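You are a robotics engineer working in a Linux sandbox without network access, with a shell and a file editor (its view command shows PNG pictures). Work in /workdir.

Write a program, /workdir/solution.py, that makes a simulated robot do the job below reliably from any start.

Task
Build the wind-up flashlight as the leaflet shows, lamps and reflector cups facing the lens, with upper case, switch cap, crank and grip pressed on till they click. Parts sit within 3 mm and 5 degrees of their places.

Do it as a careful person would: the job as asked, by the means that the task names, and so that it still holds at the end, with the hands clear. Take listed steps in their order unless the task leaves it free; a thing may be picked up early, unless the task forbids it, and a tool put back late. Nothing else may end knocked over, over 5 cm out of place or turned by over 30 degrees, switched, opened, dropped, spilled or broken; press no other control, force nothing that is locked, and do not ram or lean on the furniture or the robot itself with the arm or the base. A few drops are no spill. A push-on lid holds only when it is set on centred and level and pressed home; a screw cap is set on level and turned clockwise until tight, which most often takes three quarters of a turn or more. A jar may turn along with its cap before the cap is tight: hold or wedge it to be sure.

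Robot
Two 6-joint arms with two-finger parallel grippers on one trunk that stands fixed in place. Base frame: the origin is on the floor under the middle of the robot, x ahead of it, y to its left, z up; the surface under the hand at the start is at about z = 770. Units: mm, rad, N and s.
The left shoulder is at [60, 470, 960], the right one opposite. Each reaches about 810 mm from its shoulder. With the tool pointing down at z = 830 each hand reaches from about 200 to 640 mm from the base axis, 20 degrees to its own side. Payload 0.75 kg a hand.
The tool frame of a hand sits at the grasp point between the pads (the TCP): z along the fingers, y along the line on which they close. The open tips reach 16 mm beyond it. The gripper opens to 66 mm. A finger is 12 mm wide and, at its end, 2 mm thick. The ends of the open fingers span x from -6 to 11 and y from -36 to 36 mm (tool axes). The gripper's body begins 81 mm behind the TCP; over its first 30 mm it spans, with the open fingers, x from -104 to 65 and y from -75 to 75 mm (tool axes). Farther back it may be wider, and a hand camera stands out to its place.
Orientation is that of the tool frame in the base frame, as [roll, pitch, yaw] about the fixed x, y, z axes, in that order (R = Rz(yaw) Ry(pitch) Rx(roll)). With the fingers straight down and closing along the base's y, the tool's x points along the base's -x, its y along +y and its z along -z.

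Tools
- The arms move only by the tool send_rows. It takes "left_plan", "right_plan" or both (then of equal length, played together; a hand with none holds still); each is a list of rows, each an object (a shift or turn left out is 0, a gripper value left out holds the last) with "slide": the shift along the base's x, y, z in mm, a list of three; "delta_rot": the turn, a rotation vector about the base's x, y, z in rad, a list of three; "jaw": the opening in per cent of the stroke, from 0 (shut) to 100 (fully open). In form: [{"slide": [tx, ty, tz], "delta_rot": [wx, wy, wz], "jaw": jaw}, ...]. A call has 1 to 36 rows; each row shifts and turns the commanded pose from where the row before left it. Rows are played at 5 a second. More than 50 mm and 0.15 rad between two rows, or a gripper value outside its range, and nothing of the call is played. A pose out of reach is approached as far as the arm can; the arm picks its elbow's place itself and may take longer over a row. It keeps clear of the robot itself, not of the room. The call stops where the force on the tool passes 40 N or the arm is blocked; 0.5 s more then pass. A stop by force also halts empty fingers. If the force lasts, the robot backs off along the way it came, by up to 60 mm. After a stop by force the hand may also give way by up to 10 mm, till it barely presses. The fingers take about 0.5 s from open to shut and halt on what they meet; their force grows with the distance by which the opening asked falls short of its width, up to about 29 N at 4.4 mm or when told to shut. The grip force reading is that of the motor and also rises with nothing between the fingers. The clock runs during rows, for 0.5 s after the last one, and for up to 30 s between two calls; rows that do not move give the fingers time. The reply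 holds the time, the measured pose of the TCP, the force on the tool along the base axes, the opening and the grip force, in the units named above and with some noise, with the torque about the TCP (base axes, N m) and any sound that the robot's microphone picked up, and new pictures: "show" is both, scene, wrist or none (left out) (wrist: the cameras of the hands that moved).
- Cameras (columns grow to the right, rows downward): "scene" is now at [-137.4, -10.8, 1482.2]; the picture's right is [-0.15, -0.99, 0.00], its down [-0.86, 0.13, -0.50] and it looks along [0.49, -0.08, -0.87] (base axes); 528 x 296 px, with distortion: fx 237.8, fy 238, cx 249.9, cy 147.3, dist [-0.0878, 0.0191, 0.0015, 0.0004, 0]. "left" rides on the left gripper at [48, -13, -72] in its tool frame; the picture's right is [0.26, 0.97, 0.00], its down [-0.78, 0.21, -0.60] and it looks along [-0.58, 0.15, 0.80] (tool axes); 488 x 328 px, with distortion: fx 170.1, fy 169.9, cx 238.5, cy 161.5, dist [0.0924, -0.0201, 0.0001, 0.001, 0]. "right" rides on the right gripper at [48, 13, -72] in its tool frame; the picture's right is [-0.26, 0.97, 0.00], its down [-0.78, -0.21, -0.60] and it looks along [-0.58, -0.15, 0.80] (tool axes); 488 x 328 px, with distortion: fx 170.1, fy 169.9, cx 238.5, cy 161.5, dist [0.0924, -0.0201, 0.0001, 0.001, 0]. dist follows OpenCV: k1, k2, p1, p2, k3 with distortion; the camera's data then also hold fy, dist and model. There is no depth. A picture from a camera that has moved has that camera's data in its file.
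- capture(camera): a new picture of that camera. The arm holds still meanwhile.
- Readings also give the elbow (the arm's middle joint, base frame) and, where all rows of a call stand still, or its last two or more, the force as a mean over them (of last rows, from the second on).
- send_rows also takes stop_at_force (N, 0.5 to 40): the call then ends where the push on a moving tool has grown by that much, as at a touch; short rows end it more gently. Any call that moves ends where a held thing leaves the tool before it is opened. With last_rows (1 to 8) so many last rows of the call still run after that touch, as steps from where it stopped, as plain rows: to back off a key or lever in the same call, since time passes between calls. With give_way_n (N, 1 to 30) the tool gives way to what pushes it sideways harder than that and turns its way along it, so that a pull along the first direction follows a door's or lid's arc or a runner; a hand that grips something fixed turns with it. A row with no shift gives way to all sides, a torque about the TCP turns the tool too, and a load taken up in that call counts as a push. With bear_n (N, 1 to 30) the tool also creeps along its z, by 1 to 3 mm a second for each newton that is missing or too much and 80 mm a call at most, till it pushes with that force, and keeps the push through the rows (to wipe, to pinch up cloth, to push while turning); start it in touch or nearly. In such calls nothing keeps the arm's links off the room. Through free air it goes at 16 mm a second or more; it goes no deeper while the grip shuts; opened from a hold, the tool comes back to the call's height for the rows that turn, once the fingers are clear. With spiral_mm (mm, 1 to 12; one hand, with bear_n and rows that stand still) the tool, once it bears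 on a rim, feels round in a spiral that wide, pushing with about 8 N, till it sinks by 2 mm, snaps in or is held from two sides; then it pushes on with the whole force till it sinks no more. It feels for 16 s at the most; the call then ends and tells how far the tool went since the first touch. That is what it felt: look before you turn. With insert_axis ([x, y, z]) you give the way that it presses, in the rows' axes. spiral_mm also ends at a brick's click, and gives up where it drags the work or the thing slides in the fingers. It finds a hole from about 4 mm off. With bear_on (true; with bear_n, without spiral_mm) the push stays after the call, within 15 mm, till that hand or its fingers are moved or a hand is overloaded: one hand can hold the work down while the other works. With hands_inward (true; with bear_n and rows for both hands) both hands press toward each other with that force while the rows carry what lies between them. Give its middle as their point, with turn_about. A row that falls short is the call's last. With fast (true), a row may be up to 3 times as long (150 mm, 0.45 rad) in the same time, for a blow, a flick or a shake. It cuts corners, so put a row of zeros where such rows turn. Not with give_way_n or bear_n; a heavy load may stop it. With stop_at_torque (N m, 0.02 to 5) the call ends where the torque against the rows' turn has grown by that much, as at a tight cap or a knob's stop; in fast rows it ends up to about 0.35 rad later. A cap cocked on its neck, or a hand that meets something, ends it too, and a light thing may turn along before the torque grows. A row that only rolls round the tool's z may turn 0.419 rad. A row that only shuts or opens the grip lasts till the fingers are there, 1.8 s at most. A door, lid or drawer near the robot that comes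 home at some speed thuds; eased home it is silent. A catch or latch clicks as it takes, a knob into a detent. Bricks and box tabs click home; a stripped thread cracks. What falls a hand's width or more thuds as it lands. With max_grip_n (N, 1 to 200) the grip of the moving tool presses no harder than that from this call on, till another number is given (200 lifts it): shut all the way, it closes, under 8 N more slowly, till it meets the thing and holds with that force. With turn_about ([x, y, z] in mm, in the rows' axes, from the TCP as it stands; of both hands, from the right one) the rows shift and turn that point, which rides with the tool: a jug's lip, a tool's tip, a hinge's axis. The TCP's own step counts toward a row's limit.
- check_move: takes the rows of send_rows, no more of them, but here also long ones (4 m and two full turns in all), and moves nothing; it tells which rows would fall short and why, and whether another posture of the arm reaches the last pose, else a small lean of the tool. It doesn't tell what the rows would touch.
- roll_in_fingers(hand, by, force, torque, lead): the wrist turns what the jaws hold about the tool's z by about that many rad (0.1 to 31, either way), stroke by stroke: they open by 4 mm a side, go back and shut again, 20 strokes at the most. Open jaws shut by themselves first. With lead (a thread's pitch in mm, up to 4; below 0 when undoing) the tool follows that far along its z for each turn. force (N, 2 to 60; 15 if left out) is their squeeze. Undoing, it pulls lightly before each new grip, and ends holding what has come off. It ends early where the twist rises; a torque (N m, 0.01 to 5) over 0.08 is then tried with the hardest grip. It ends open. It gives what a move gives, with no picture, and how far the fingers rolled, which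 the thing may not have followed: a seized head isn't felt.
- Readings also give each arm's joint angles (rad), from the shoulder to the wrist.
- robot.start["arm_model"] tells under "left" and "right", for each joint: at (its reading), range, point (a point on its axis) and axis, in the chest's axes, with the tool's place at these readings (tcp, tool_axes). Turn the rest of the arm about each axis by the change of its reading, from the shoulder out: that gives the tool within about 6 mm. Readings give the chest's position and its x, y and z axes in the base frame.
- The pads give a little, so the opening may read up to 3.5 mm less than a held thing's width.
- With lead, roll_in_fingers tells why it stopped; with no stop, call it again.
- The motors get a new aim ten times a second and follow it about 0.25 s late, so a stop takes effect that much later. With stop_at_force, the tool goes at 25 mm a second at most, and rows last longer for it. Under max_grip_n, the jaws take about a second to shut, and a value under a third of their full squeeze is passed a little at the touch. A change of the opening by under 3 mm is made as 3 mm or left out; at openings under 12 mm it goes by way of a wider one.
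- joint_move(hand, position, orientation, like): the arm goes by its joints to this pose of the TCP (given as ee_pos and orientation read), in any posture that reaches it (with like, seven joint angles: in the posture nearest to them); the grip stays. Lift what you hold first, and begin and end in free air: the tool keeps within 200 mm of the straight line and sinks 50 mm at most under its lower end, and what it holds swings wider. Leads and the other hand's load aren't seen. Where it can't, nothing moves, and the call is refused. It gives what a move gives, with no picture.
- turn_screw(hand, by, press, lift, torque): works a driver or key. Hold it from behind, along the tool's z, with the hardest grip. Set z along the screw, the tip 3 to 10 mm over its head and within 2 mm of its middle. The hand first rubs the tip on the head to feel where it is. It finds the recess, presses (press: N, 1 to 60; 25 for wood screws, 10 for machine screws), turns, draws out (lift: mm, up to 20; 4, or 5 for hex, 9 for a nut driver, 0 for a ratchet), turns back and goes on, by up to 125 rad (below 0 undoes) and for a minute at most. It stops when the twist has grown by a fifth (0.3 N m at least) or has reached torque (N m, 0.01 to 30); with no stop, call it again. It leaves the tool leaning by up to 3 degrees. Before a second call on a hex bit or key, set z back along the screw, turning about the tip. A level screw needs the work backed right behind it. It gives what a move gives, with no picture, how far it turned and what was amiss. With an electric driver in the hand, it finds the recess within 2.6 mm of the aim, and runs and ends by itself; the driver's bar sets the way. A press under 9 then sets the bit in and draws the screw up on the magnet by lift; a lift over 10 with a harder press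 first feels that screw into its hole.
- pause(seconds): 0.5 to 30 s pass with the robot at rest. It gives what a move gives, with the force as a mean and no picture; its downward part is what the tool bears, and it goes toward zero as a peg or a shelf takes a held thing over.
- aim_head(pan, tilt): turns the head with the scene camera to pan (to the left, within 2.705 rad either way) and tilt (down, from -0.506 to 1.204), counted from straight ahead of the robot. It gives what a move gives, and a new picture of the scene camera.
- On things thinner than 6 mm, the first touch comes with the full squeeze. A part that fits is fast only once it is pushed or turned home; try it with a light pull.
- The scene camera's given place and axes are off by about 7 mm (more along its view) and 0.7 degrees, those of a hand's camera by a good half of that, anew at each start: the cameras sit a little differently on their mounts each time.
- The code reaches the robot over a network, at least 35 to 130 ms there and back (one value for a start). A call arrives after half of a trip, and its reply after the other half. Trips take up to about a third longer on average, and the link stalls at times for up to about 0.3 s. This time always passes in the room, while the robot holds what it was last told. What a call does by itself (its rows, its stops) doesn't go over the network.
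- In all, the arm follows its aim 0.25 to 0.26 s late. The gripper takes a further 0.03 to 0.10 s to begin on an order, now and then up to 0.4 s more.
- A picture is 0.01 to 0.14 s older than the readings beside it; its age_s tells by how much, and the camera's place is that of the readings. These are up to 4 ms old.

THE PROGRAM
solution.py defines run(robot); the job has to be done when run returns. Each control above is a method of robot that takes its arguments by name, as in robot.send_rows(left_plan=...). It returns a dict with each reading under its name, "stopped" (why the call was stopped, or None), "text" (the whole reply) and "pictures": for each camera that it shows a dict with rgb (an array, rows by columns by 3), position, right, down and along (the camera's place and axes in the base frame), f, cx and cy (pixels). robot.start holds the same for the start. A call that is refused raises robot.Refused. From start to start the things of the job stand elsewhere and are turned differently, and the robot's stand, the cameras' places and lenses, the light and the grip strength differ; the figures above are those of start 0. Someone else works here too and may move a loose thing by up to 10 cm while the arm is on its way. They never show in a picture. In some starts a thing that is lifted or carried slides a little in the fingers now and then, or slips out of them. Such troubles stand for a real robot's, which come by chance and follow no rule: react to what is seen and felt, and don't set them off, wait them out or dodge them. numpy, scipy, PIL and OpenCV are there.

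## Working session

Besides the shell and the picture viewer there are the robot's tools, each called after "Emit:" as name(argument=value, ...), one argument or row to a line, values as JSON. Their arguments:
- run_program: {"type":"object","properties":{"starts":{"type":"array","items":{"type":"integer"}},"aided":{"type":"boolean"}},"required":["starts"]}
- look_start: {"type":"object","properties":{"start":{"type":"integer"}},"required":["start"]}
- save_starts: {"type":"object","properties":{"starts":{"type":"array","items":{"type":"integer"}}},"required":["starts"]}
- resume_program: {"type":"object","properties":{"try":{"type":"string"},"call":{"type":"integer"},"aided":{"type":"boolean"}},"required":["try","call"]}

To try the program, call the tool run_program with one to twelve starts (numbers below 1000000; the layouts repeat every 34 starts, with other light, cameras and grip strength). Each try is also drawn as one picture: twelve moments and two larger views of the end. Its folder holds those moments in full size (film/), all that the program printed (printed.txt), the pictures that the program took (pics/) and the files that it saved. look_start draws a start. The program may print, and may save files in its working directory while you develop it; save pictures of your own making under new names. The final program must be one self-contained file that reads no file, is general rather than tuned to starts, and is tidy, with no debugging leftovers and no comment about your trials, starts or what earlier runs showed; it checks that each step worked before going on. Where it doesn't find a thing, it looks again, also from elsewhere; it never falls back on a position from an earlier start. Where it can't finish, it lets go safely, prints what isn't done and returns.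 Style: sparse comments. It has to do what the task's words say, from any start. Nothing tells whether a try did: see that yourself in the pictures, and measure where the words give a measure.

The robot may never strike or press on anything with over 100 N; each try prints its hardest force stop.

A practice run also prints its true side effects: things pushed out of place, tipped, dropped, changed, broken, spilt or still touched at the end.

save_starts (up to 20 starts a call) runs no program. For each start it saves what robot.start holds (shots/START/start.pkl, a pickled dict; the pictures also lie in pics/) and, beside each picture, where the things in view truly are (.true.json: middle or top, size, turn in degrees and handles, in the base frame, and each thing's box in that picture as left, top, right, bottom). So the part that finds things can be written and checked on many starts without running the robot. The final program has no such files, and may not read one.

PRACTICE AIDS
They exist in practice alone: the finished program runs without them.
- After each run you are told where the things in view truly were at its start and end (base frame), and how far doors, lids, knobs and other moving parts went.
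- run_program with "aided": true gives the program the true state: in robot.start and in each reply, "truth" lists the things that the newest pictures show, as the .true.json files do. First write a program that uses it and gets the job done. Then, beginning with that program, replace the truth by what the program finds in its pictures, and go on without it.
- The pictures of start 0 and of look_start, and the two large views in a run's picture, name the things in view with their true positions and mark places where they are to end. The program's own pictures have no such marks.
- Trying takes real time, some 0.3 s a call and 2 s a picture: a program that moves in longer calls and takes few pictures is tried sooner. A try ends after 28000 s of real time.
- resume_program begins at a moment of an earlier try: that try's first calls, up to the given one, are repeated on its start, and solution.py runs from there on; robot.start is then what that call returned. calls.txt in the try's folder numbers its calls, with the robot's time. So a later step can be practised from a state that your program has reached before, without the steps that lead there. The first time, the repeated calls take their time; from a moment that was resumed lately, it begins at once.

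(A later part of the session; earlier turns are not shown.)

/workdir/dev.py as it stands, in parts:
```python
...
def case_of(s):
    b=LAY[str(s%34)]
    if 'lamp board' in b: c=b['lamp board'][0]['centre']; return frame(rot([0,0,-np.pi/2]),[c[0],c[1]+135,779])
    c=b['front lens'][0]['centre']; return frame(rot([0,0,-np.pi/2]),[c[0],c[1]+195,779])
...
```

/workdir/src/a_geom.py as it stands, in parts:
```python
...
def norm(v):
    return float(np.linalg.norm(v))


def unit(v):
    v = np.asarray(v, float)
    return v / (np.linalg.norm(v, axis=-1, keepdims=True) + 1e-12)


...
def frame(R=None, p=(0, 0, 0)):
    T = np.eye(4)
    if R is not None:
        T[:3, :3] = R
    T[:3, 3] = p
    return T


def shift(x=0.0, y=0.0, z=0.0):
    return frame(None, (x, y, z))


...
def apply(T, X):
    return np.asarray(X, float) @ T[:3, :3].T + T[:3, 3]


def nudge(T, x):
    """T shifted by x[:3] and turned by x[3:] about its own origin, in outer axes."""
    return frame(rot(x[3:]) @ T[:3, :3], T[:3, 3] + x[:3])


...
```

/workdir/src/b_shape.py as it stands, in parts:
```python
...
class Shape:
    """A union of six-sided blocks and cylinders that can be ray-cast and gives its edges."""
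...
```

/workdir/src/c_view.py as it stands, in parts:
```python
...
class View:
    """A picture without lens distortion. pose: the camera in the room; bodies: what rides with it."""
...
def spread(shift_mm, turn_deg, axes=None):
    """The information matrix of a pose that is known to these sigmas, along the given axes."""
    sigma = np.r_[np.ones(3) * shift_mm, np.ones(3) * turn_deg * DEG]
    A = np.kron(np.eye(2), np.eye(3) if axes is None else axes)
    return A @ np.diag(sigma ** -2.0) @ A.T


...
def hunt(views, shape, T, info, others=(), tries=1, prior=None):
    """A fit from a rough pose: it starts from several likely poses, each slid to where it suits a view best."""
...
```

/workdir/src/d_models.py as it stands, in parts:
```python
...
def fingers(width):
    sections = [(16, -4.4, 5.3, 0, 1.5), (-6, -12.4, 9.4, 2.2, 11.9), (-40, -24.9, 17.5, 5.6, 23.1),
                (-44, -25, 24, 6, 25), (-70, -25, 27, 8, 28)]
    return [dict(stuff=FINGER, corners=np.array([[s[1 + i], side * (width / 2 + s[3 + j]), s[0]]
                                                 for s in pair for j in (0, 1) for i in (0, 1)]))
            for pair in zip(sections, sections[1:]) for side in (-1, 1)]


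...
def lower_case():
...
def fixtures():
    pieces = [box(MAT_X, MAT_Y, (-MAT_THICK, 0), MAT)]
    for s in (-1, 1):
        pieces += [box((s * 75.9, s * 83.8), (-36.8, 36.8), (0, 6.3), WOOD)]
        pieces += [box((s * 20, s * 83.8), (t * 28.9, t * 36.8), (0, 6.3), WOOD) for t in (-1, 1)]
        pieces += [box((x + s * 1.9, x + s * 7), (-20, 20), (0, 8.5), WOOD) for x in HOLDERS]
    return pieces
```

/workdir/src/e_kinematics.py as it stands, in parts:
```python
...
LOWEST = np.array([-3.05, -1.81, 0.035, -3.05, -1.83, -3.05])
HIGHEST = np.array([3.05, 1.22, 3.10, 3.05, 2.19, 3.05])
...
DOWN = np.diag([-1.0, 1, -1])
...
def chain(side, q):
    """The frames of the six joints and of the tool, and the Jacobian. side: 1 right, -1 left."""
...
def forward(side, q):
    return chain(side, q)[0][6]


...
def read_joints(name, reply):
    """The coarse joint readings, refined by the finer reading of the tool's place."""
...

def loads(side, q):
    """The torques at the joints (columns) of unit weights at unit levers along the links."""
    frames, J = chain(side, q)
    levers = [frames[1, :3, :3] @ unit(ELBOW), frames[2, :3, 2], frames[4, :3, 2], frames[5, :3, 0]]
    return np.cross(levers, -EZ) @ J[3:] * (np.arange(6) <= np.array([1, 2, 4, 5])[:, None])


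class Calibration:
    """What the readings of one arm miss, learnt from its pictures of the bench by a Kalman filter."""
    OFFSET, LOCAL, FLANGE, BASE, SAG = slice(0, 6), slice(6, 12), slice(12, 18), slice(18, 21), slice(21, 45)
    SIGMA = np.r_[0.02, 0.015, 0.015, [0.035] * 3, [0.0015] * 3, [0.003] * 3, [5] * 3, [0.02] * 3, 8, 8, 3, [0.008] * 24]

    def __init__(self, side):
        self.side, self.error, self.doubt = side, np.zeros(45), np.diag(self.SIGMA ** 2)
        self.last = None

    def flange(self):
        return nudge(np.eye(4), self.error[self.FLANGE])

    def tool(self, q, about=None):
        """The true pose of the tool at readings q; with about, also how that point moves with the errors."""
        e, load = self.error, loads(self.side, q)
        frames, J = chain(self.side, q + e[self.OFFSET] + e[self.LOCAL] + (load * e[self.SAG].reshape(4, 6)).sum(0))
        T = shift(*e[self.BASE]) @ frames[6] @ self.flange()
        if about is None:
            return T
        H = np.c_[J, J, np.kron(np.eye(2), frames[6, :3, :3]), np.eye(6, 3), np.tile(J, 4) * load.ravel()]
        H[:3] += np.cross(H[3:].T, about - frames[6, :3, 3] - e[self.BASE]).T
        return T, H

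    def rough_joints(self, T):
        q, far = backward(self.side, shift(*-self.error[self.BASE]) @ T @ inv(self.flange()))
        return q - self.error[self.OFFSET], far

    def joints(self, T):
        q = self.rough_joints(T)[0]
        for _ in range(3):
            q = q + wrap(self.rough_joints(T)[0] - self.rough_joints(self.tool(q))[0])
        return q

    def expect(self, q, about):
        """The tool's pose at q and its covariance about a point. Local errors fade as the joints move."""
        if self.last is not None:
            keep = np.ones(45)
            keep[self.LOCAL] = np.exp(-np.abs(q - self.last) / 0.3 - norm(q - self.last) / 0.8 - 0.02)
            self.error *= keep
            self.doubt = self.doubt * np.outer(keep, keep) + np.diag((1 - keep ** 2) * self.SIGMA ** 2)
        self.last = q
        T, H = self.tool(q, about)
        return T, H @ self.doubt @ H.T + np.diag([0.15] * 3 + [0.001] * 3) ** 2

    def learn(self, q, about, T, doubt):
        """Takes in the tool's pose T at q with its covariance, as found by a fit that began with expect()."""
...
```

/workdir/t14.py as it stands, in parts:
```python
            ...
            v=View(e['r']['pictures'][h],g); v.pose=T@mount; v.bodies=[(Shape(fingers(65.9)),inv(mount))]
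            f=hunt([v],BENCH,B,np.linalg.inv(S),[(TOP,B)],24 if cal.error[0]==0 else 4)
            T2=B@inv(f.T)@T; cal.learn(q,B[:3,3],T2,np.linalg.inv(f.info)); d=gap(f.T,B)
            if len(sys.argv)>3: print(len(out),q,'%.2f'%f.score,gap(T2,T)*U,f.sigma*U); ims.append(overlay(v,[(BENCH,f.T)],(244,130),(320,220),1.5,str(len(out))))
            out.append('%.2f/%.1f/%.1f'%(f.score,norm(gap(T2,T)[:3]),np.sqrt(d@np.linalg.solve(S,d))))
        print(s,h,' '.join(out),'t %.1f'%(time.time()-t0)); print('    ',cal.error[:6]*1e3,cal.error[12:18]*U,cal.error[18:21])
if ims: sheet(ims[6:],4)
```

View /workdir/v/a.png

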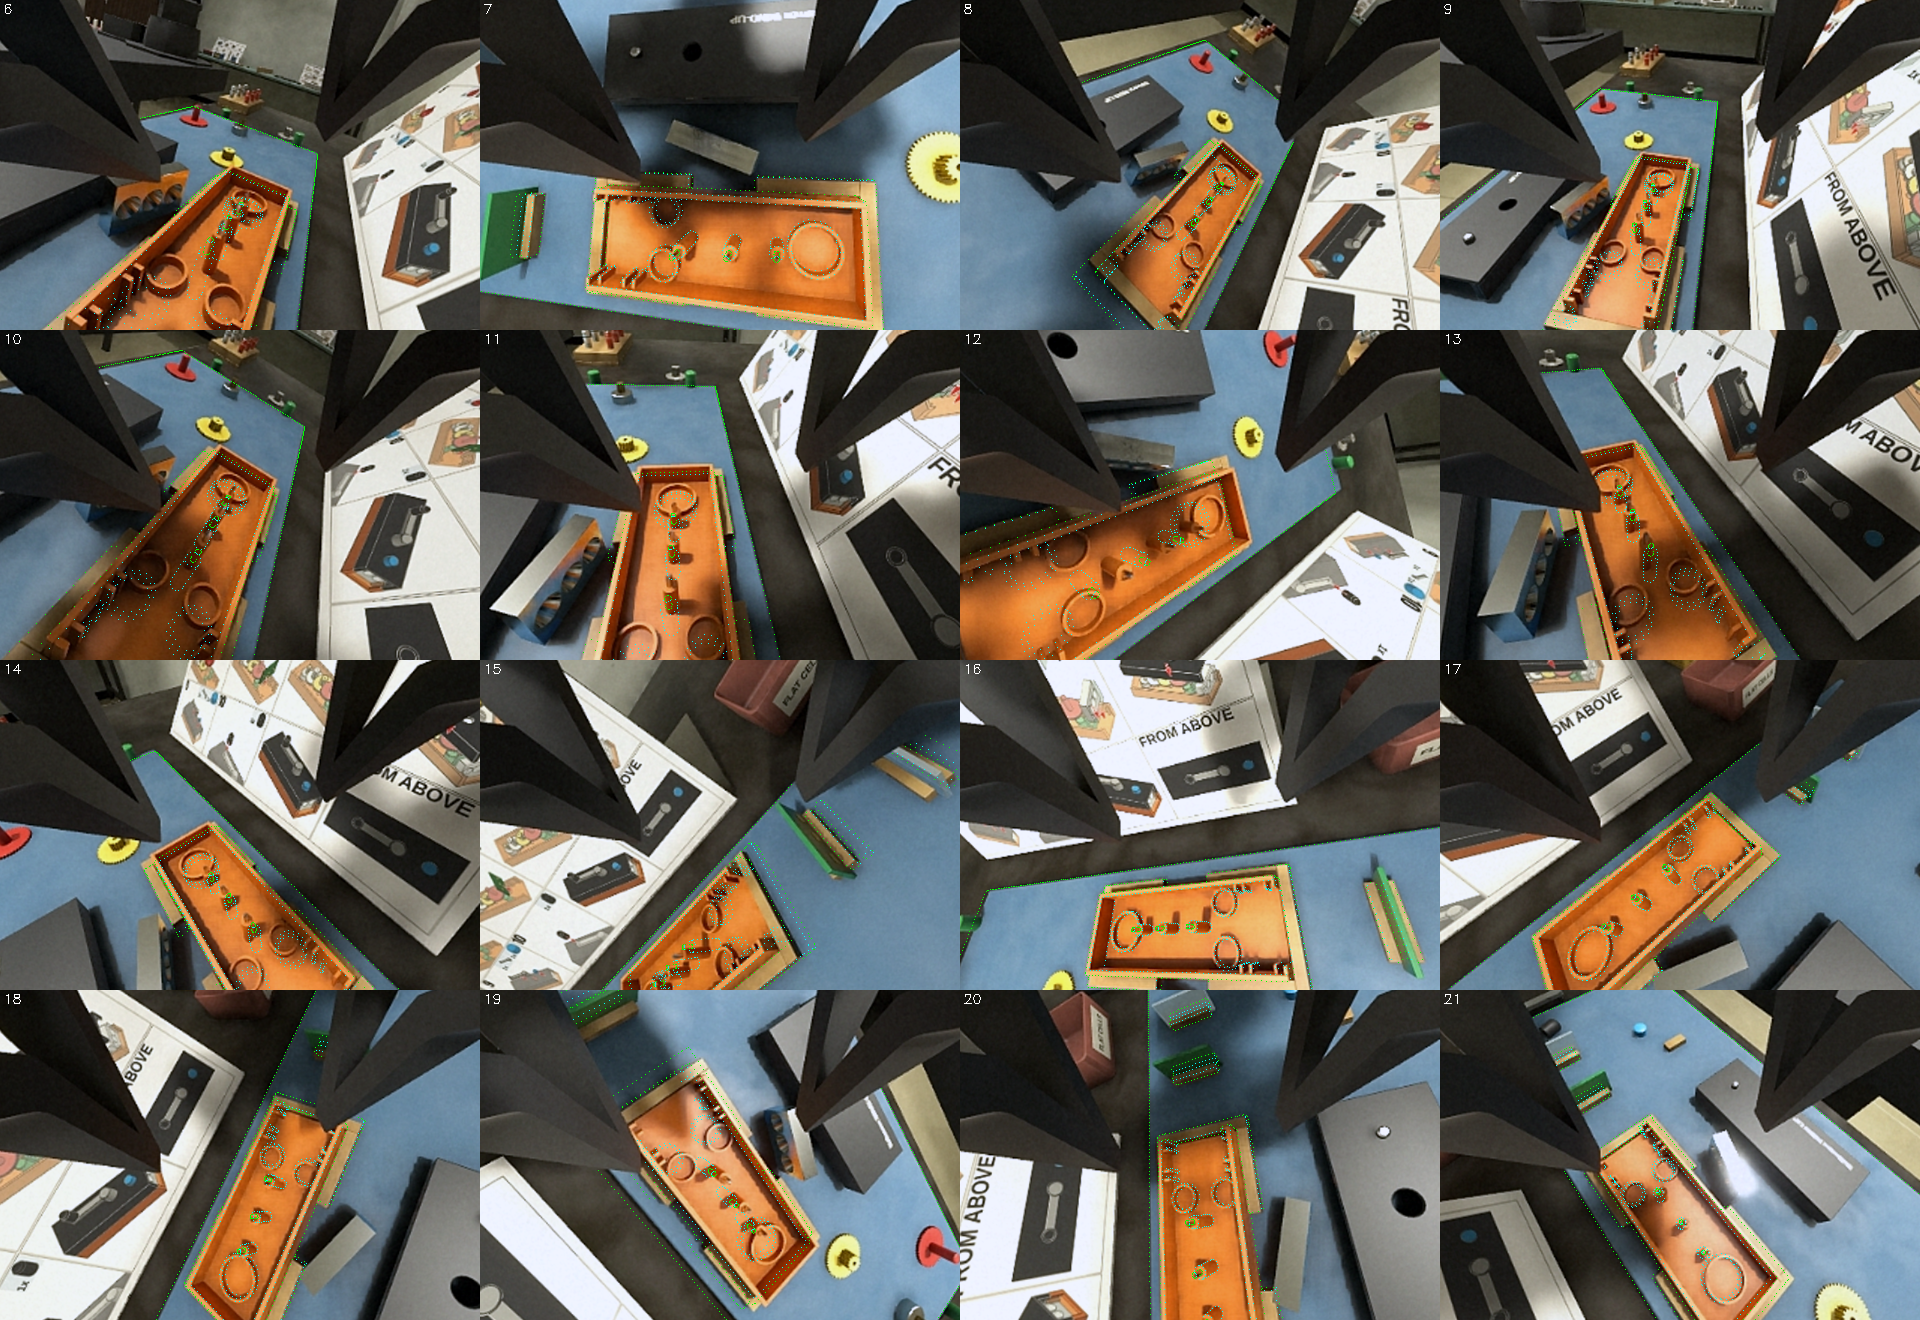

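```bash
cd /workdir; python - <<'E'
s=open('src/e_kinematics.py').read()
s=s.replace("[5] * 3, [0.02] * 3, 8, 8, 3,","[1.2] * 3, [0.007] * 3, 12, 12, 2,")
s=s.replace("        self.last = None\n","        self.error[self.FLANGE][:3] = 3.2, 0, -1.2\n        self.last = None\n")
open('src/e_kinematics.py','w').write(s)
s=open('t14.py').read()
s=s.replace("24 if cal.error[0]==0 else 4","24 if cal.error[0]==0 else 12")
s=s.replace("cal.error[18:21])","cal.error[18:21],(cal.error[21:].reshape(4,6)*1e3).round(0)[:,1:].tolist())")
open('t14.py','w').write(s)
E
OMP_NUM_THREADS=1 python t14.py 10,29,24,9 left,right
```

```text
bench [-3.55 13.47  0.    0.    0.   -0.07] [-3.9  12.67 -3.57  0.13 -0.07 -0.22] 0.37
10 left 0.56/19.8/1.7 0.42/1.1/0.8 0.44/0.7/0.5 0.50/1.3/0.8 0.49/0.4/0.4 0.42/0.5/0.5 0.28/0.6/0.4 0.35/0.2/0.5 0.36/0.4/0.4 0.42/0.1/0.3 0.39/0.3/0.5 0.37/0.4/0.4 0.42/0.3/0.4 0.40/0.6/0.5 0.42/0.2/0.3 0.44/0.3/0.4 0.45/0.1/0.2 0.40/1.2/1.2 0.47/0.4/0.6 0.41/0.4/0.5 0.41/0.7/1.0 0.46/0.3/0.6 t 5.0
     [-2.03 -1.16  1.68 24.45 40.22  9.02] [ 3.33 -0.13 -0.91 -0.17 -0.13 -0.02] [ 5.97 16.4   0.3 ] [[1.0, 0.0, 0.0, 0.0, 0.0], [-0.0, 1.0, 0.0, 0.0, 0.0], [-1.0, -1.0, -1.0, 2.0, 0.0], [-0.0, 1.0, -0.0, -1.0, -1.0]]
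10 right 0.48/13.6/2.2 0.38/1.0/0.6 0.41/0.6/0.6 0.30/0.5/0.8 0.33/0.2/0.3 0.33/0.8/0.6 0.26/1.5/0.6 0.37/0.7/0.6 0.43/0.7/1.2 0.33/0.2/0.4 0.48/0.3/0.3 0.49/0.5/0.5 0.43/0.1/0.3 0.45/0.3/0.5 0.48/0.7/0.7 0.46/0.4/0.5 0.41/0.6/0.8 0.37/0.3/0.4 0.37/0.6/0.6 0.38/0.3/0.4 0.41/0.5/0.7 0.44/0.1/0.2 t 5.4
     [ 11.25   0.55   1.68 -42.85   4.54  40.95] [ 3.35  0.15 -0.3   0.21 -0.04  0.09] [-3.81 15.96 -0.6 ] [[1.0, 0.0, 0.0, 0.0, 0.0], [-2.0, -0.0, 0.0, 0.0, 0.0], [-1.0, -2.0, 1.0, 1.0, 0.0], [0.0, -0.0, -1.0, -0.0, 2.0]]
bench [-25.25  -7.64   0.     0.     0.    -0.  ] [-24.15  -6.51  -1.51  -0.     0.15   0.06] 0.30
29 left 0.44/25.9/2.4 0.38/2.3/1.0 0.48/1.3/1.0 0.61/0.3/0.3 0.61/0.2/0.2 0.37/0.8/0.6 0.38/0.9/0.4 0.51/0.5/0.6 0.48/0.6/0.9 0.43/0.2/0.7 0.43/0.3/0.3 0.51/0.5/0.5 0.54/0.6/0.7 0.43/0.4/1.0 0.44/0.1/0.5 0.50/0.4/0.7 0.45/0.3/0.4 0.45/0.0/0.5 0.49/0.2/0.6 0.48/0.6/0.8 0.44/0.4/0.6 0.42/0.3/0.6 t 4.9
     [  9.66   0.66   4.22 -28.88 -25.87  -6.69] [ 3.51 -0.14 -1.11 -0.01 -0.19  0.02] [-27.37  -7.76  -0.01] [[-1.0, 0.0, 0.0, 0.0, 0.0], [-0.0, 0.0, 0.0, 0.0, 0.0], [-2.0, 1.0, 1.0, 0.0, 0.0], [0.0, 0.0, 0.0, -1.0, 1.0]]
29 right 0.45/23.3/1.9 0.37/1.2/1.3 0.45/2.0/1.4 0.36/1.1/0.7 0.43/0.1/0.2 0.43/0.2/0.3 0.37/2.9/1.0 0.40/0.9/0.9 0.44/0.7/0.7 0.40/0.3/0.4 0.46/0.9/0.8 0.45/0.4/0.5 0.37/0.8/0.7 0.42/0.8/0.6 0.48/0.7/0.6 0.42/0.4/0.4 0.47/0.2/0.3 0.50/0.3/0.3 0.35/0.7/0.8 0.33/0.6/0.6 0.47/0.8/1.2 0.32/1.4/1.0 t 5.3
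     [ -8.92   0.54   2.79  21.59 -10.84  15.36] [ 3.14  0.26 -1.18  0.03  0.05  0.04] [-25.07  -6.54  -0.08] [[-0.0, 0.0, 0.0, 0.0, 0.0], [1.0, 1.0, 0.0, 0.0, 0.0], [-2.0, 1.0, -1.0, -0.0, 0.0], [2.0, -2.0, -1.0, 1.0, 3.0]]
bench [14.73 -4.66  0.    0.    0.   -0.01] [13.13 -5.2   4.42 -0.01  0.46  0.  ] 0.36
24 left 0.53/13.2/1.1 0.47/0.5/0.6 0.41/0.7/0.5 0.57/1.5/1.2 0.58/0.4/0.4 0.50/0.3/0.4 0.46/3.2/0.9 0.33/0.5/0.4 0.27/0.4/0.4 0.48/0.6/1.0 0.44/0.4/0.7 0.49/0.1/0.2 0.44/0.6/0.7 0.44/0.7/0.7 0.32/0.8/0.6 0.43/0.5/0.6 0.51/0.5/0.4 0.41/0.1/0.3 0.40/0.7/0.9 0.42/0.8/0.8 0.29/0.2/0.5 0.31/0.4/0.5 t 5.0
     [-6.86  3.54 -0.66  8.97 10.67 -3.63] [ 3.4  -0.15 -1.1  -0.05 -0.32  0.01] [13.49 -5.9   0.13] [[0.0, 0.0, 0.0, 0.0, 0.0], [1.0, -1.0, 0.0, 0.0, 0.0], [0.0, -0.0, -3.0, 1.0, 0.0], [0.0, 1.0, 0.0, 0.0, 1.0]]
24 right 0.52/12.9/2.1 0.48/0.7/0.6 0.39/1.2/0.6 0.36/1.4/0.9 0.49/0.3/0.4 0.50/0.5/0.4 0.38/1.5/0.9 0.43/2.0/1.1 0.53/0.3/0.4 0.36/0.2/1.0 0.49/0.3/0.4 0.39/0.4/0.5 0.43/0.5/1.0 0.49/0.4/0.4 0.50/0.7/1.2 0.41/0.5/0.7 0.41/0.3/0.5 0.51/0.4/0.8 0.50/0.3/0.5 0.36/0.3/1.2 0.46/0.3/0.7 0.38/0.5/0.8 t 5.0
     [-11.83  -0.13  -1.31  43.5    0.49  52.79] [ 3.53  0.01 -0.41  0.1  -0.24  0.12] [13.49 -7.43 -0.7 ] [[-1.0, 0.0, 0.0, 0.0, 0.0], [-1.0, 0.0, 0.0, 0.0, 0.0], [-0.0, -2.0, -1.0, -1.0, 0.0], [-1.0, 0.0, 1.0, 0.0, 3.0]]
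bench [ 8.76 -6.82  0.    0.    0.   -0.01] [11.4  -5.94 -1.86 -0.14 -0.2   0.7 ] 0.37
9 left 0.39/10.4/1.4 0.39/1.0/0.8 0.32/0.2/0.3 0.43/0.9/0.5 0.45/0.5/0.5 0.43/0.6/0.7 0.30/1.6/0.9 0.35/1.0/0.7 0.29/0.6/0.9 0.26/0.4/0.7 0.29/0.3/0.6 0.25/0.4/0.4 0.40/0.7/0.5 0.39/0.4/0.8 0.34/0.2/0.4 0.32/0.2/0.4 0.35/0.7/0.6 0.43/0.3/0.4 0.35/0.2/0.5 0.34/0.1/0.1 0.27/0.3/0.4 0.27/0.8/0.9 t 5.1
     [ -9.01  -0.19   2.73   0.97  27.61 -18.41] [ 3.58 -0.14 -1.3   0.02 -0.26  0.04] [14.11 -9.81  0.33] [[-2.0, 0.0, 0.0, 0.0, 0.0], [2.0, 1.0, 0.0, 0.0, 0.0], [-1.0, -1.0, 1.0, 1.0, 0.0], [-1.0, 2.0, 1.0, -1.0, 0.0]]
9 right 0.54/16.9/1.7 0.39/1.4/1.3 0.40/1.3/1.0 0.35/0.7/0.5 0.56/0.4/0.4 0.45/0.3/0.3 0.44/0.8/1.0 0.40/0.7/0.6 0.44/0.9/0.7 0.45/0.6/0.5 0.39/0.5/0.4 0.39/0.5/0.9 0.45/0.1/0.5 0.43/0.5/0.5 0.43/0.5/0.4 0.40/0.6/0.7 0.43/0.2/0.2 0.47/0.7/0.6 0.49/0.6/0.6 0.44/0.3/0.5 0.50/0.2/0.4 0.44/0.4/0.8 t 5.4
     [ 4.96 -0.65  0.36 30.06 18.63 16.67] [ 3.48 -0.09 -0.88 -0.27 -0.18  0.04] [ 22.37 -12.5   -0.32] [[-1.0, 0.0, 0.0, 0.0, 0.0], [0.0, -1.0, 0.0, 0.0, 0.0], [-1.0, -1.0, -3.0, -3.0, 0.0], [0.0, -1.0, 1.0, 2.0, 3.0]]
```

```bash
cd /workdir; python - <<'E'
s=open('src/e_kinematics.py').read()
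s=s.replace("[1.2] * 3, [0.007] * 3, 12, 12, 2, [0.008] * 24]","[0.5] * 3, [0.004] * 3, 12, 12, 1, [0.003] * 24]").replace("3.2, 0, -1.2","3.4, 0, -1.0")
open('src/e_kinematics.py','w').write(s)
s=open('t14.py').read()
s=s.replace("            out.append(","            if len(out)>6: ALL.append(gap(T2,T)*U)\n            out.append(").replace("ims=[]","ims=[];ALL=[]\nif len(sys.argv)>4: Calibration.SIGMA[21:]=float(sys.argv[4])").replace("if len(sys.argv)>3:","if len(sys.argv)==4:").replace("else 12","else 4")
s+="print('rms',np.std(ALL,0))\n"
open('t14.py','w').write(s)
E
export OMP_NUM_THREADS=1; (python t14.py 10,29,24,9 left,right 0 0.003 | tail -1)& python t14.py 10,29,24,9 left,right 0 0.00001 | tail -1; wait
```

```text
rms [0.25 0.26 0.32 0.07 0.06 0.06]
rms [0.25 0.26 0.34 0.07 0.06 0.06]
```

```bash
cd /workdir; python - <<'E'
s=open('src/e_kinematics.py').read()
i=s.index('def loads('); j=s.index('class Calibration')
s=s[:i]+s[j:]
s=s.replace('''    OFFSET, LOCAL, FLANGE, BASE, SAG = slice(0, 6), slice(6, 12), slice(12, 18), slice(18, 21), slice(21, 45)
''','''    OFFSET, LOCAL, FLANGE, BASE = slice(0, 6), slice(6, 12), slice(12, 18), slice(18, 21)
''').replace(", 12, 12, 1, [0.003] * 24]",", 12, 12, 1]").replace("[0.0015] * 3, [0.003] * 3","[0.001] * 3, [0.002] * 3").replace("np.zeros(45)","np.zeros(21)").replace("np.ones(45)","np.ones(21)")
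s=s.replace('''        e, load = self.error, loads(self.side, q)
        frames, J = chain(self.side, q + e[self.OFFSET] + e[self.LOCAL] + (load * e[self.SAG].reshape(4, 6)).sum(0))
''','''        e = self.error
        frames, J = chain(self.side, q + e[self.OFFSET] + e[self.LOCAL])
''').replace(", np.eye(6, 3), np.tile(J, 4) * load.ravel()]",", np.eye(6, 3)]")
s=s.lstrip('\n'); s='\n\n'+s
open('src/e_kinematics.py','w').write(s)
E
cat > src/f_arm.py <<'E'


# ---------------------------------------------------------------- one arm

class Slack:
    """How far each joint's command leads it within its friction band, tracked by a particle filter."""
    BAND = np.array([3, 14, 8, 3, 4, 3]) * 1e-3

    def __init__(self, n=400):
        self.random = np.random.default_rng(1)
        self.band = self.BAND[:, None] * np.exp(0.3 * self.random.normal(size=(6, n)))
        self.forget()

    def forget(self):
        self.lead = self.band * self.random.uniform(-1, 1, self.band.shape)

    def follow(self, ordered, moved, seconds, noise, free):
        shape = self.band.shape
        lead = self.lead + ordered[:, None] + noise * self.random.normal(size=shape)
        if not free:
            self.lead = lead - moved[:, None]
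            return
        held = np.clip(lead, -self.band, self.band) * np.exp(-seconds / 17)
        off = (lead - held - moved[:, None]) / (0.0005 + 0.05 * np.abs(moved[:, None]))
        weight = np.cumsum((1 + off ** 2 / 4) ** -2.5, 1)
        picks = np.array([np.searchsorted(w, (np.arange(shape[1]) + 0.5) / shape[1] * w[-1]) for w in weight])
        self.lead = np.take_along_axis(held, picks, 1)
        usual = self.BAND[:, None]
        self.band = usual * (np.take_along_axis(self.band, picks, 1) / usual) ** 0.995 * np.exp(0.025 * self.random.normal(size=shape))

    def order(self, step):
        """The change of the command that moves the joints by step; those that stay are eased off their band's edge."""
        way = np.sign(step)
        take_up = way * np.quantile(self.band - way[:, None] * self.lead, 0.35, axis=1)
        lead, easy = self.lead.mean(1), 0.4 * self.band.mean(1)
        return np.where(way != 0, step + take_up, np.clip(lead, -easy, easy) - lead)


class Arm:
    SUBSETS = (np.arange(1, 64)[:, None] >> np.arange(6) & 1).astype(float)

    def __init__(self, robot, name):
        self.robot, self.name, self.side = robot, name, 1 if name == 'right' else -1
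        self.calibration, self.slack = Calibration(self.side), Slack()
        self.mount, self.gains = None, np.ones(3)
        self.read(robot.start)

    def read(self, reply):
        self.reply, self.time = reply, reply['time']
        self.q = read_joints(self.name, reply)
        self.width = reply[self.name + '_width']

    @property
    def pose(self):
        return self.calibration.tool(self.q)

    def commanded(self, q):
        """The pose to command so that the joints, which sag, centre on q."""
        return forward(self.side, q + chain(self.side, q)[1][2] * [0, 4.2e-5, 2.5e-5, 0, 0, 0])

    def play(self, changes, jaw=None, free=True, **options):
        """Sends the command through a list of joint changes, each counted from where it is now."""
        start = self.q + self.slack.lead.mean(1)
        poses = [self.commanded(start + c) for c in [np.zeros(6)] + list(changes)]
        rows = []
        for a, b in zip(poses, poses[1:]):
            d = gap(b, a)
            n = int(max(norm(d[:3]) / 48, norm(d[3:]) / 0.145)) + 1
            rows += [dict(slide=(d[:3] / n).tolist(), delta_rot=(d[3:] / n).tolist()) if d.any() else {} for _ in range(n)]
        if jaw is not None:
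            rows[0]['jaw'] = float(np.clip(jaw / 0.66, 0, 100))
        q, then = self.q, self.time
        for k in range(0, len(rows), 36):
            self.read(self.robot.send_rows(**{self.name + '_plan': rows[k:k + 36]}, **options))
            if self.reply['stopped']:
                self.slack.forget()
                return False
        noise = np.sqrt(sum((0.0006 + 6e-5 * norm(r['slide'])) ** 2 for r in rows if r))
        self.slack.follow(changes[-1], self.q - q, min(self.time - then - 0.2 * len(rows), 20), noise, free)
        return True

    def follow(self, path, jaw=None, **options):
        """Goes along joint angles, taking up the slack wherever a joint turns round."""
        steps = np.diff(np.vstack([self.q, path]), axis=0)
        band, lead = self.slack.band.mean(1), self.slack.lead.mean(1)
        leads = [lead]
        for step in steps:
            leads.append(np.clip(leads[-1] + 6 * step, -0.9 * band, 0.9 * band))
        return self.play(np.array(path) - self.q + leads[1:] - lead, jaw, **options)

    def line(self, T, step=12.0, **options):
        """A straight move that slows down at its end."""
        start = self.pose
        d = gap(T, start)
        n = int(max(norm(d[:3]) / step, norm(d[3:]) / 0.08)) + 2
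        t = 1 - (1 - np.arange(1, n + 1) / n) ** 1.6
        return self.follow([self.calibration.joints(nudge(start, d * k)) for k in t], **options)

    def correct(self, T, point, tolerance, **options):
        """One step toward pose T with as few joints as will do. False if a point of the tool is there already."""
        pose = self.pose
        J = self.calibration.tool(self.q, apply(pose, point))[1][:, :6]
        scale = tolerance if np.ndim(tolerance) == 2 else np.diag(1 / np.asarray(tolerance))
        off = scale @ gap(T @ shift(*point), pose @ shift(*point))
        if np.abs(off).max() < 1:
            return False
        A = scale @ J * self.SUBSETS[:, None]
        steps = np.linalg.solve(A.transpose(0, 2, 1) @ A + np.eye(6) * 300, (off @ A)[..., None])[..., 0]
        shake = np.linalg.norm(A, axis=1) * 0.0005
        turning = np.sign(steps) * self.slack.lead.mean(1) < 0
        cost = ((off - (A @ steps[..., None])[..., 0]) ** 2 + shake ** 2 * (1 + turning) + 0.02 * self.SUBSETS).sum(1)
        return self.play([self.slack.order(steps[cost.argmin()])], **options)

    def settle(self, T, point=(0, 0, 0), tolerance=(0.3, 0.3, 0.6, 0.008, 0.008, 0.008), tries=8):
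        for k in range(tries):
            if not self.correct(T, point, tolerance):
                return k
        return tries

    def travel(self, T, floor, jaw=None):
        """A move by the joints in which the tool stays above the floor height."""
        q0, q1 = self.q, self.calibration.joints(T)
        poses = np.array([self.calibration.tool(q0 + (q1 - q0) * t) for t in np.linspace(0, 1, 13)])
        length = sum(max(norm(d[:3]) / 30, norm(d[3:]) / 0.1) for d in map(gap, poses[1:], poses))
        n = int(length) + 3
        path = []
        for t in np.arange(1, n + 1) / n:
            q = q0 + (q1 - q0) * (0.35 * t + 0.65 * t * t * (3 - 2 * t))
            pose = self.calibration.tool(q)
            if pose[2, 3] < floor and t < 1:
                q = self.calibration.joints(shift(z=floor - pose[2, 3]) @ pose)
            path.append(q)
        return self.follow(path, jaw)

    def grip(self, width, **options):
        return self.play([np.zeros(6)] * 3, jaw=width, **options)

    def shot(self):
        self.play([np.zeros(6)], show='wrist')
        return self.reply['pictures'][self.name]

    def view(self, picture, q, width):
        view = View(picture, self.gains)
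        view.pose = self.calibration.tool(q) @ self.mount
        view.bodies = [(Shape(fingers(width), 50), inv(self.mount))]
        return view

    def find_fingers(self, pictures, q):
        """Colour gains and the camera's true place on the hand, from pictures with open fingers."""
        self.gains = np.median([g for g in map(white_balance, pictures) if g is not None], 0)
        given = [inv(forward(self.side, a)) @ View(p).pose for p, a in zip(pictures, q)]
        view = View({**pictures[0], 'rgb': np.mean([p['rgb'] for p in pictures], 0)}, self.gains)
        view.pose = inv(self.calibration.flange()) @ nudge(given[0], np.mean([gap(T, given[0]) for T in given], 0))
        fit = hunt([view], Shape(fingers(self.width)[:4]), np.eye(4), spread(3.5, 0.5), tries=24)
        self.mount = inv(fit.T) @ view.pose
        return fit.score
E
cat > xp.py <<'E'
# experiment helpers (development only)
import glob,pickle,sys,time
sys.path.insert(0,'/workdir')
from dev import *
BENCH=Shape(fixtures()+lower_case(),3.0); TOP=Shape([box((-900,900),(-300,600),(-40,-MAT_THICK),TABLE)],1000)
def tool(yaw,lean=0,az=0): return rot(np.array([np.sin(az),-np.cos(az),0])*lean)@rot(EZ*yaw)@DOWN
def ok(a,T,lim=585):
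    q,far=a.calibration.rough_joints(T); return far<lim and (q>LOWEST+.05).all() and (q<HIGHEST-.05).all()
def park(a): a.travel(frame(tool(0),[300,-430*a.side,1000]),900)
def bench_fit(a,pic,q,width,B,others=(),tries=4):
    T,S=a.calibration.expect(q,B[:3,3]); v=a.view(pic,q,width)
    f=hunt([v],BENCH,B,np.linalg.inv(S),[(TOP,B)]+list(others),tries)
    T2=B@inv(f.T)@T
    if f.score>.15: a.calibration.learn(q,B[:3,3],T2,np.linalg.inv(f.info))
    v.pose=T2@a.mount; v.score=f.score; v.jump=gap(T2,T)
    return v
def eye(a,target,dist,yaws=(0,),mount=None,off=12):
    best=None
    C=frame(np.array([[.26*-a.side,.97,0],[-.78,-.21*a.side,-.6],[-.58,-.15*a.side,.8]]).T,[45,13*a.side,-71])
    ray=unit(rot(EY*-(36+off)*DEG)@EZ+[0,-.15*a.side,0]); P=C[:3,3]+dist*ray
    for lean in np.arange(0,50,5)*DEG:
      for yaw in yaws:
        az=np.arctan2(target[1]+470*a.side,target[0]-60)
        R=rot(np.array([np.sin(az),-np.cos(az),0])*lean)@rot(EZ*yaw)@rot(EY*25*DEG)@DOWN; T=frame(R,target-R@P)
        if ok(a,T): return T
def boot(robot,hands=('left','right')):
    A={h:Arm(robot,h) for h in('left','right')}
    tr={t['name']:t for t in robot.start.get('truth',[])}
    for a in A.values(): park(a)
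    r=robot.aim_head(pan=0,tilt=1.0); tr.update({t['name']:t for t in r['truth']})
    c=tr['assembly board']['centre']; B=frame(rot([0,0,-np.pi/2]),[c[0]+60,c[1],779])
    for h in hands:
        a=A[h]; S=[]
        for dx,dy,yaw,d in((-40,30,0,200),(-40,30,50,170),(-40,30,-50,170),(-20,0,100,150),(-100,150,0,200)):
            T=eye(a,B[:3,3]+[dx,-dy*a.side,0],d,[yaw*DEG*a.side])
            if T is None: continue
            a.travel(T,860); S.append((a.shot(),a.q))
        sc=a.find_fingers(*zip(*S)); a.calibration.doubt[18:21,18:21]=np.eye(3)
        print(h,'fingers %.2f'%sc,['%.2f'%bench_fit(a,p,q,65.9,B,tries=24 if k==0 else 8).score for k,(p,q) in enumerate(S)],a.calibration.error[:6]*1e3)
        if h!=hands[-1]: park(a)
    return A,B
E
cat > solution.py <<'E'
import sys; sys.path.insert(0,'/workdir')
from xp import *
def run(robot):
    A,B=boot(robot,('left',)); a=A['left']; rng=np.random.default_rng(0); log=[]
    for k in range(10):
        p=B[:3,3]+[rng.uniform(-60,20),rng.uniform(-40,80),80]
        while True:
            az=np.arctan2(p[1]-470,p[0]-60); T=frame(tool(az+rng.uniform(-1.5,1.5),rng.uniform(0,45)*DEG,az+rng.uniform(-.5,.5)),p)
            if ok(a,shift(z=30)@T): break
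        a.travel(shift(z=30)@T,870); e0=gap(shift(z=30)@T,a.pose)*U
        a.line(shift(z=8)@T); e1=gap(shift(z=8)@T,a.pose)*U
        n=a.settle(shift(z=8)@T); e2=gap(shift(z=8)@T,a.pose)*U
        E=[]
        for z in np.arange(6.5,-1,-1.5):
            a.correct(shift(z=z)@T,(0,0,0),(.25,.25,.5,.01,.01,.01)); E.append(gap(shift(z=z)@T,a.pose)*U)
        print(k,e0[:3],e1[:3],n,e2,'\n    desc',np.abs(E).max(0),np.array(E)[:,:2].round(1).tolist(),a.slack.band.mean(1)*1e3)
        a.line(shift(z=30)@T)
E
```

```text
(no output)
```

Emit:
run_program(
  starts=[0],
  aided=true,
)

```text
start 0: the program crashed; ended at 7 s after 3 calls; force stops 0; side effects: none; picture: runs/012_start0/film.png
truly, at the start (base frame, mm): dynamo middle [303.0, 185.0, 791.0], turned 111.0 degrees; storage cell middle [359.0, 199.0, 789.0], turned 135.0 degrees; storage cell middle [383.0, 251.0, 789.0], turned -106.0 degrees; small gear middle [444.0, 388.0, 779.0], turned -43.0 degrees; middle gear middle [345.0, 366.0, 781.0], turned 5.0 degrees; drive gear middle [274.0, 279.0, 792.0], turned -115.0 degrees; lamp board middle [420.0, -65.0, 794.0], turned -90.0 degrees; triple reflector middle [496.0, -178.0, 776.0], turned 14.0 degrees; front lens middle [420.0, -125.0, 794.0], turned -90.0 degrees; upper case middle [310.0, 70.0, 792.0], turned -90.0 degrees; switch cap middle [267.0, -205.0, 783.0], turned -155.0 degrees; winding crank middle [259.0, -77.0, 786.0], turned 79.0 degrees; crank grip middle [323.0, -48.0, 786.0], turned 54.0 degrees; dead battery middle [298.0, 480.0, 798.0], turned 147.0 degrees; new white battery middle [262.0, 480.0, 798.0], turned 147.0 degrees; flashlight leaflet middle [602.0, 180.0, 903.0], turned -91.0 degrees
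truly, at the end (base frame, mm): dynamo middle [303.0, 185.0, 791.0], turned 111.0 degrees; storage cell middle [359.0, 199.0, 789.0], turned 135.0 degrees; storage cell middle [383.0, 251.0, 789.0], turned -106.0 degrees; small gear middle [444.0, 388.0, 779.0], turned -43.0 degrees; middle gear middle [345.0, 366.0, 781.0], turned 5.0 degrees; drive gear middle [274.0, 279.0, 792.0], turned -115.0 degrees; lamp board middle [420.0, -65.0, 794.0], turned -90.0 degrees; triple reflector middle [496.0, -178.0, 776.0], turned 14.0 degrees; front lens middle [420.0, -125.0, 794.0], turned -90.0 degrees; upper case middle [310.0, 70.0, 792.0], turned -90.0 degrees; switch cap middle [267.0, -205.0, 783.0], turned -155.0 degrees; winding crank middle [259.0, -77.0, 786.0], turned 79.0 degrees; crank grip middle [323.0, -48.0, 786.0], turned 54.0 degrees; dead battery middle [298.0, 480.0, 798.0], turned 147.0 degrees; new white battery middle [262.0, 480.0, 798.0], turned 147.0 degrees; dead battery middle [298.0, 525.0, 798.0], turned 147.0 degrees
Traceback (most recent call last):
  File "solution.py", line 4, in run
    A,B=boot(robot,('left',)); a=A['left']; rng=np.random.default_rng(0); log=[]
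        ~~~~^^^^^^^^^^^^^^^^^
  File "/workdir/xp.py", line 31, in boot
    c=tr['assembly board']['centre']; B=frame(rot([0,0,-np.pi/2]),[c[0]+60,c[1],779])
      ~~^^^^^^^^^^^^^^^^^^
KeyError: 'assembly board'
```

```bash
cd /workdir; python - <<'E'
s=open('xp.py').read()
s=s.replace("""    r=robot.aim_head(pan=0,tilt=1.0); tr.update({t['name']:t for t in r['truth']})
    c=tr['assembly board']['centre']; B=frame(rot([0,0,-np.pi/2]),[c[0]+60,c[1],779])
""","""    global LAYOUT
    LAYOUT=min(LAY,key=lambda k:sum(min([norm(np.array(t['centre'])-u['centre']) for u in LAY[k].get(n,[])]+[99]) for n,t in tr.items())); B=case_of(int(LAYOUT)); robot.layout=LAY[LAYOUT]
""")
open('xp.py','w').write(s)
E
```

```text
(no output)
```

Emit:
run_program(
  starts=[0],
  aided=true,
)

```text
start 0: the program ran to its end; ended at 190 s after 156 calls; force stops 0; side effects: none; picture: runs/013_start0/film.png
truly, at the start (base frame, mm): dynamo middle [303.0, 185.0, 791.0], turned 111.0 degrees; storage cell middle [359.0, 199.0, 789.0], turned 135.0 degrees; storage cell middle [383.0, 251.0, 789.0], turned -106.0 degrees; small gear middle [444.0, 388.0, 779.0], turned -43.0 degrees; middle gear middle [345.0, 366.0, 781.0], turned 5.0 degrees; drive gear middle [274.0, 279.0, 792.0], turned -115.0 degrees; lamp board middle [420.0, -65.0, 794.0], turned -90.0 degrees; triple reflector middle [496.0, -178.0, 776.0], turned 14.0 degrees; front lens middle [420.0, -125.0, 794.0], turned -90.0 degrees; upper case middle [310.0, 70.0, 792.0], turned -90.0 degrees; switch cap middle [267.0, -205.0, 783.0], turned -155.0 degrees; winding crank middle [259.0, -77.0, 786.0], turned 79.0 degrees; crank grip middle [323.0, -48.0, 786.0], turned 54.0 degrees; dead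 battery middle [298.0, 480.0, 798.0], turned 147.0 degrees; new white battery middle [262.0, 480.0, 798.0], turned 147.0 degrees; flashlight leaflet middle [602.0, 180.0, 903.0], turned -91.0 degrees
truly, at the end (base frame, mm): dynamo middle [303.0, 185.0, 791.0], turned 111.0 degrees; storage cell middle [359.0, 199.0, 789.0], turned 135.0 degrees; storage cell middle [383.0, 251.0, 789.0], turned -106.0 degrees; small gear middle [444.0, 388.0, 779.0], turned -43.0 degrees; middle gear middle [345.0, 366.0, 781.0], turned 5.0 degrees; drive gear middle [274.0, 279.0, 792.0], turned -115.0 degrees; lamp board middle [420.0, -65.0, 794.0], turned -90.0 degrees; triple reflector middle [496.0, -178.0, 776.0], turned 14.0 degrees; front lens middle [420.0, -125.0, 794.0], turned -90.0 degrees; upper case middle [310.0, 70.0, 792.0], turned -90.0 degrees; switch cap middle [267.0, -205.0, 783.0], turned -155.0 degrees; winding crank middle [259.0, -77.0, 786.0], turned 79.0 degrees; lower case middle [420.0, 70.0, 796.0], turned -90.0 degrees; assembly board middle [360.0, 70.0, 779.0], turned -90.0 degrees; flashlight leaflet middle [602.0, 180.0, 903.0], turned -91.0 degrees; flat battery box middle [558.0, -135.0, 791.0], turned -81.0 degrees
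left fingers 0.46 ['0.42', '0.45', '0.42', '0.34', '0.39'] [ 42.18  -0.72   9.97 -71.18 -57.29  27.79]
0 [ 0.18  1.04 -5.56] [-0.34 -0.26 -0.66] 8 [-0.6  -1.32  0.36 -0.18  0.02  0.1 ] 
    desc [0.73 1.21 2.46 0.5  0.64 0.28] [[0.3, -0.5], [0.3, 0.4], [0.4, -0.5], [0.1, -1.2], [0.7, -0.1]] [ 2.86 16.11  6.55  2.61  3.1   2.32]
1 [-0.56 -0.07 -1.68] [-0.29 -0.4   0.08] 2 [-0.26 -0.09  0.35 -0.14  0.1   0.12] 
    desc [1.45 1.72 2.76 0.82 0.59 0.51] [[0.1, 0.8], [1.5, -1.7], [-1.0, 0.8], [-0.5, 0.9], [1.0, -1.0]] [ 2.82 15.07  6.08  3.48  2.47  1.96]
2 [-0.53  0.07 -0.29] [-0.13 -0.15 -0.98] 6 [-0.27  0.08 -0.1   0.04 -0.26  0.06] 
    desc [1.87 1.08 2.48 0.34 0.56 0.25] [[0.7, 0.3], [-0.4, -1.1], [0.2, -0.8], [0.4, 0.9], [-1.9, 0.8]] [ 2.76 15.98  6.79  3.35  2.55  2.15]
3 [-0.13  0.46 -0.01] [-0.13  0.04  0.04] 0 [-0.13  0.04  0.04 -0.34  0.01 -0.  ] 
    desc [0.63 1.32 0.87 0.38 0.2  0.46] [[0.3, 0.3], [0.2, -0.3], [0.2, -0.5], [0.6, -0.7], [-0.1, 1.3]] [ 2.71 14.46  6.9   3.13  2.68  2.19]
4 [ 0.37  1.29 -0.65] [-0.74 -0.35 -1.27] 8 [-0.57  0.   -1.58  0.45 -0.14  0.13] 
    desc [0.95 1.36 2.4  0.84 0.71 0.42] [[-0.5, 1.4], [-0.3, 0.1], [0.8, -1.0], [1.0, -0.3], [-0.4, -0.1]] [ 2.69 14.93  6.93  3.57  4.17  2.18]
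5 [-1.56  1.19 -2.37] [ 1.15 -0.07  3.01] 8 [-0.33  0.27  0.3   0.33  0.21 -0.41] 
    desc [0.93 1.52 1.22 0.43 0.33 0.38] [[-0.1, -0.6], [0.3, -0.6], [0.2, 1.5], [-0.9, -0.7], [0.9, -0.2]] [ 2.8  13.25  7.28  3.    4.27  2.2 ]
6 [ 0.08  0.25 -0.51] [-0.91  0.91 -2.53] 8 [-0.3  -0.5  -0.15 -0.16  0.09 -0.34] 
    desc [0.78 1.84 2.34 0.59 0.31 0.28] [[-0.0, 1.8], [-0.1, -0.1], [0.1, -0.5], [0.1, -1.0], [0.8, 0.4]] [ 2.84 14.62  8.03  3.48  4.44  2.55]
7 [-2.26 -0.21 -1.53] [1.84 1.35 0.4 ] 8 [-0.29 -0.66  0.69  0.3   0.05 -0.01] 
    desc [1.29 0.82 1.1  0.43 0.58 0.67] [[0.0, 0.3], [1.3, -0.2], [0.9, 0.8], [-0.4, -0.7], [0.1, -0.1]] [ 2.35 14.4   8.79  2.97  4.33  2.31]
8 [ 0.27  0.15 -0.09] [ 0.61 -0.11 -0.44] 8 [-0.24  0.35 -0.21  0.21 -0.09  0.13] 
    desc [0.91 0.63 2.38 0.37 0.61 0.28] [[-0.6, -0.1], [0.9, -0.6], [-0.1, -0.6], [0.8, 0.5], [-0.6, -0.5]] [ 2.5  16.94  8.81  3.22  5.21  2.95]
9 [-0.12 -1.41  0.99] [-1.05  1.56 -1.15] 8 [-0.7   0.92 -0.61  0.07  0.03  0.  ] 
    desc [1.08 0.84 2.17 0.31 0.31 0.1 ] [[1.1, -0.7], [0.1, 0.5], [0.1, 0.0], [0.2, -0.8], [0.2, 0.8]] [ 2.67 17.37 10.62  2.93  5.48  2.76]
```

```bash
cd /workdir; cat $(ls -d runs/* | tail -1)/printed.txt
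```

```text
left fingers 0.46 ['0.42', '0.45', '0.42', '0.34', '0.39'] [ 42.18  -0.72   9.97 -71.18 -57.29  27.79]
0 [ 0.18  1.04 -5.56] [-0.34 -0.26 -0.66] 8 [-0.6  -1.32  0.36 -0.18  0.02  0.1 ] 
    desc [0.73 1.21 2.46 0.5  0.64 0.28] [[0.3, -0.5], [0.3, 0.4], [0.4, -0.5], [0.1, -1.2], [0.7, -0.1]] [ 2.86 16.11  6.55  2.61  3.1   2.32]
1 [-0.56 -0.07 -1.68] [-0.29 -0.4   0.08] 2 [-0.26 -0.09  0.35 -0.14  0.1   0.12] 
    desc [1.45 1.72 2.76 0.82 0.59 0.51] [[0.1, 0.8], [1.5, -1.7], [-1.0, 0.8], [-0.5, 0.9], [1.0, -1.0]] [ 2.82 15.07  6.08  3.48  2.47  1.96]
2 [-0.53  0.07 -0.29] [-0.13 -0.15 -0.98] 6 [-0.27  0.08 -0.1   0.04 -0.26  0.06] 
    desc [1.87 1.08 2.48 0.34 0.56 0.25] [[0.7, 0.3], [-0.4, -1.1], [0.2, -0.8], [0.4, 0.9], [-1.9, 0.8]] [ 2.76 15.98  6.79  3.35  2.55  2.15]
3 [-0.13  0.46 -0.01] [-0.13  0.04  0.04] 0 [-0.13  0.04  0.04 -0.34  0.01 -0.  ] 
    desc [0.63 1.32 0.87 0.38 0.2  0.46] [[0.3, 0.3], [0.2, -0.3], [0.2, -0.5], [0.6, -0.7], [-0.1, 1.3]] [ 2.71 14.46  6.9   3.13  2.68  2.19]
4 [ 0.37  1.29 -0.65] [-0.74 -0.35 -1.27] 8 [-0.57  0.   -1.58  0.45 -0.14  0.13] 
    desc [0.95 1.36 2.4  0.84 0.71 0.42] [[-0.5, 1.4], [-0.3, 0.1], [0.8, -1.0], [1.0, -0.3], [-0.4, -0.1]] [ 2.69 14.93  6.93  3.57  4.17  2.18]
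5 [-1.56  1.19 -2.37] [ 1.15 -0.07  3.01] 8 [-0.33  0.27  0.3   0.33  0.21 -0.41] 
    desc [0.93 1.52 1.22 0.43 0.33 0.38] [[-0.1, -0.6], [0.3, -0.6], [0.2, 1.5], [-0.9, -0.7], [0.9, -0.2]] [ 2.8  13.25  7.28  3.    4.27  2.2 ]
6 [ 0.08  0.25 -0.51] [-0.91  0.91 -2.53] 8 [-0.3  -0.5  -0.15 -0.16  0.09 -0.34] 
    desc [0.78 1.84 2.34 0.59 0.31 0.28] [[-0.0, 1.8], [-0.1, -0.1], [0.1, -0.5], [0.1, -1.0], [0.8, 0.4]] [ 2.84 14.62  8.03  3.48  4.44  2.55]
7 [-2.26 -0.21 -1.53] [1.84 1.35 0.4 ] 8 [-0.29 -0.66  0.69  0.3   0.05 -0.01] 
    desc [1.29 0.82 1.1  0.43 0.58 0.67] [[0.0, 0.3], [1.3, -0.2], [0.9, 0.8], [-0.4, -0.7], [0.1, -0.1]] [ 2.35 14.4   8.79  2.97  4.33  2.31]
8 [ 0.27  0.15 -0.09] [ 0.61 -0.11 -0.44] 8 [-0.24  0.35 -0.21  0.21 -0.09  0.13] 
    desc [0.91 0.63 2.38 0.37 0.61 0.28] [[-0.6, -0.1], [0.9, -0.6], [-0.1, -0.6], [0.8, 0.5], [-0.6, -0.5]] [ 2.5  16.94  8.81  3.22  5.21  2.95]
9 [-0.12 -1.41  0.99] [-1.05  1.56 -1.15] 8 [-0.7   0.92 -0.61  0.07  0.03  0.  ] 
    desc [1.08 0.84 2.17 0.31 0.31 0.1 ] [[1.1, -0.7], [0.1, 0.5], [0.1, 0.0], [0.2, -0.8], [0.2, 0.8]] [ 2.67 17.37 10.62  2.93  5.48  2.76]
```

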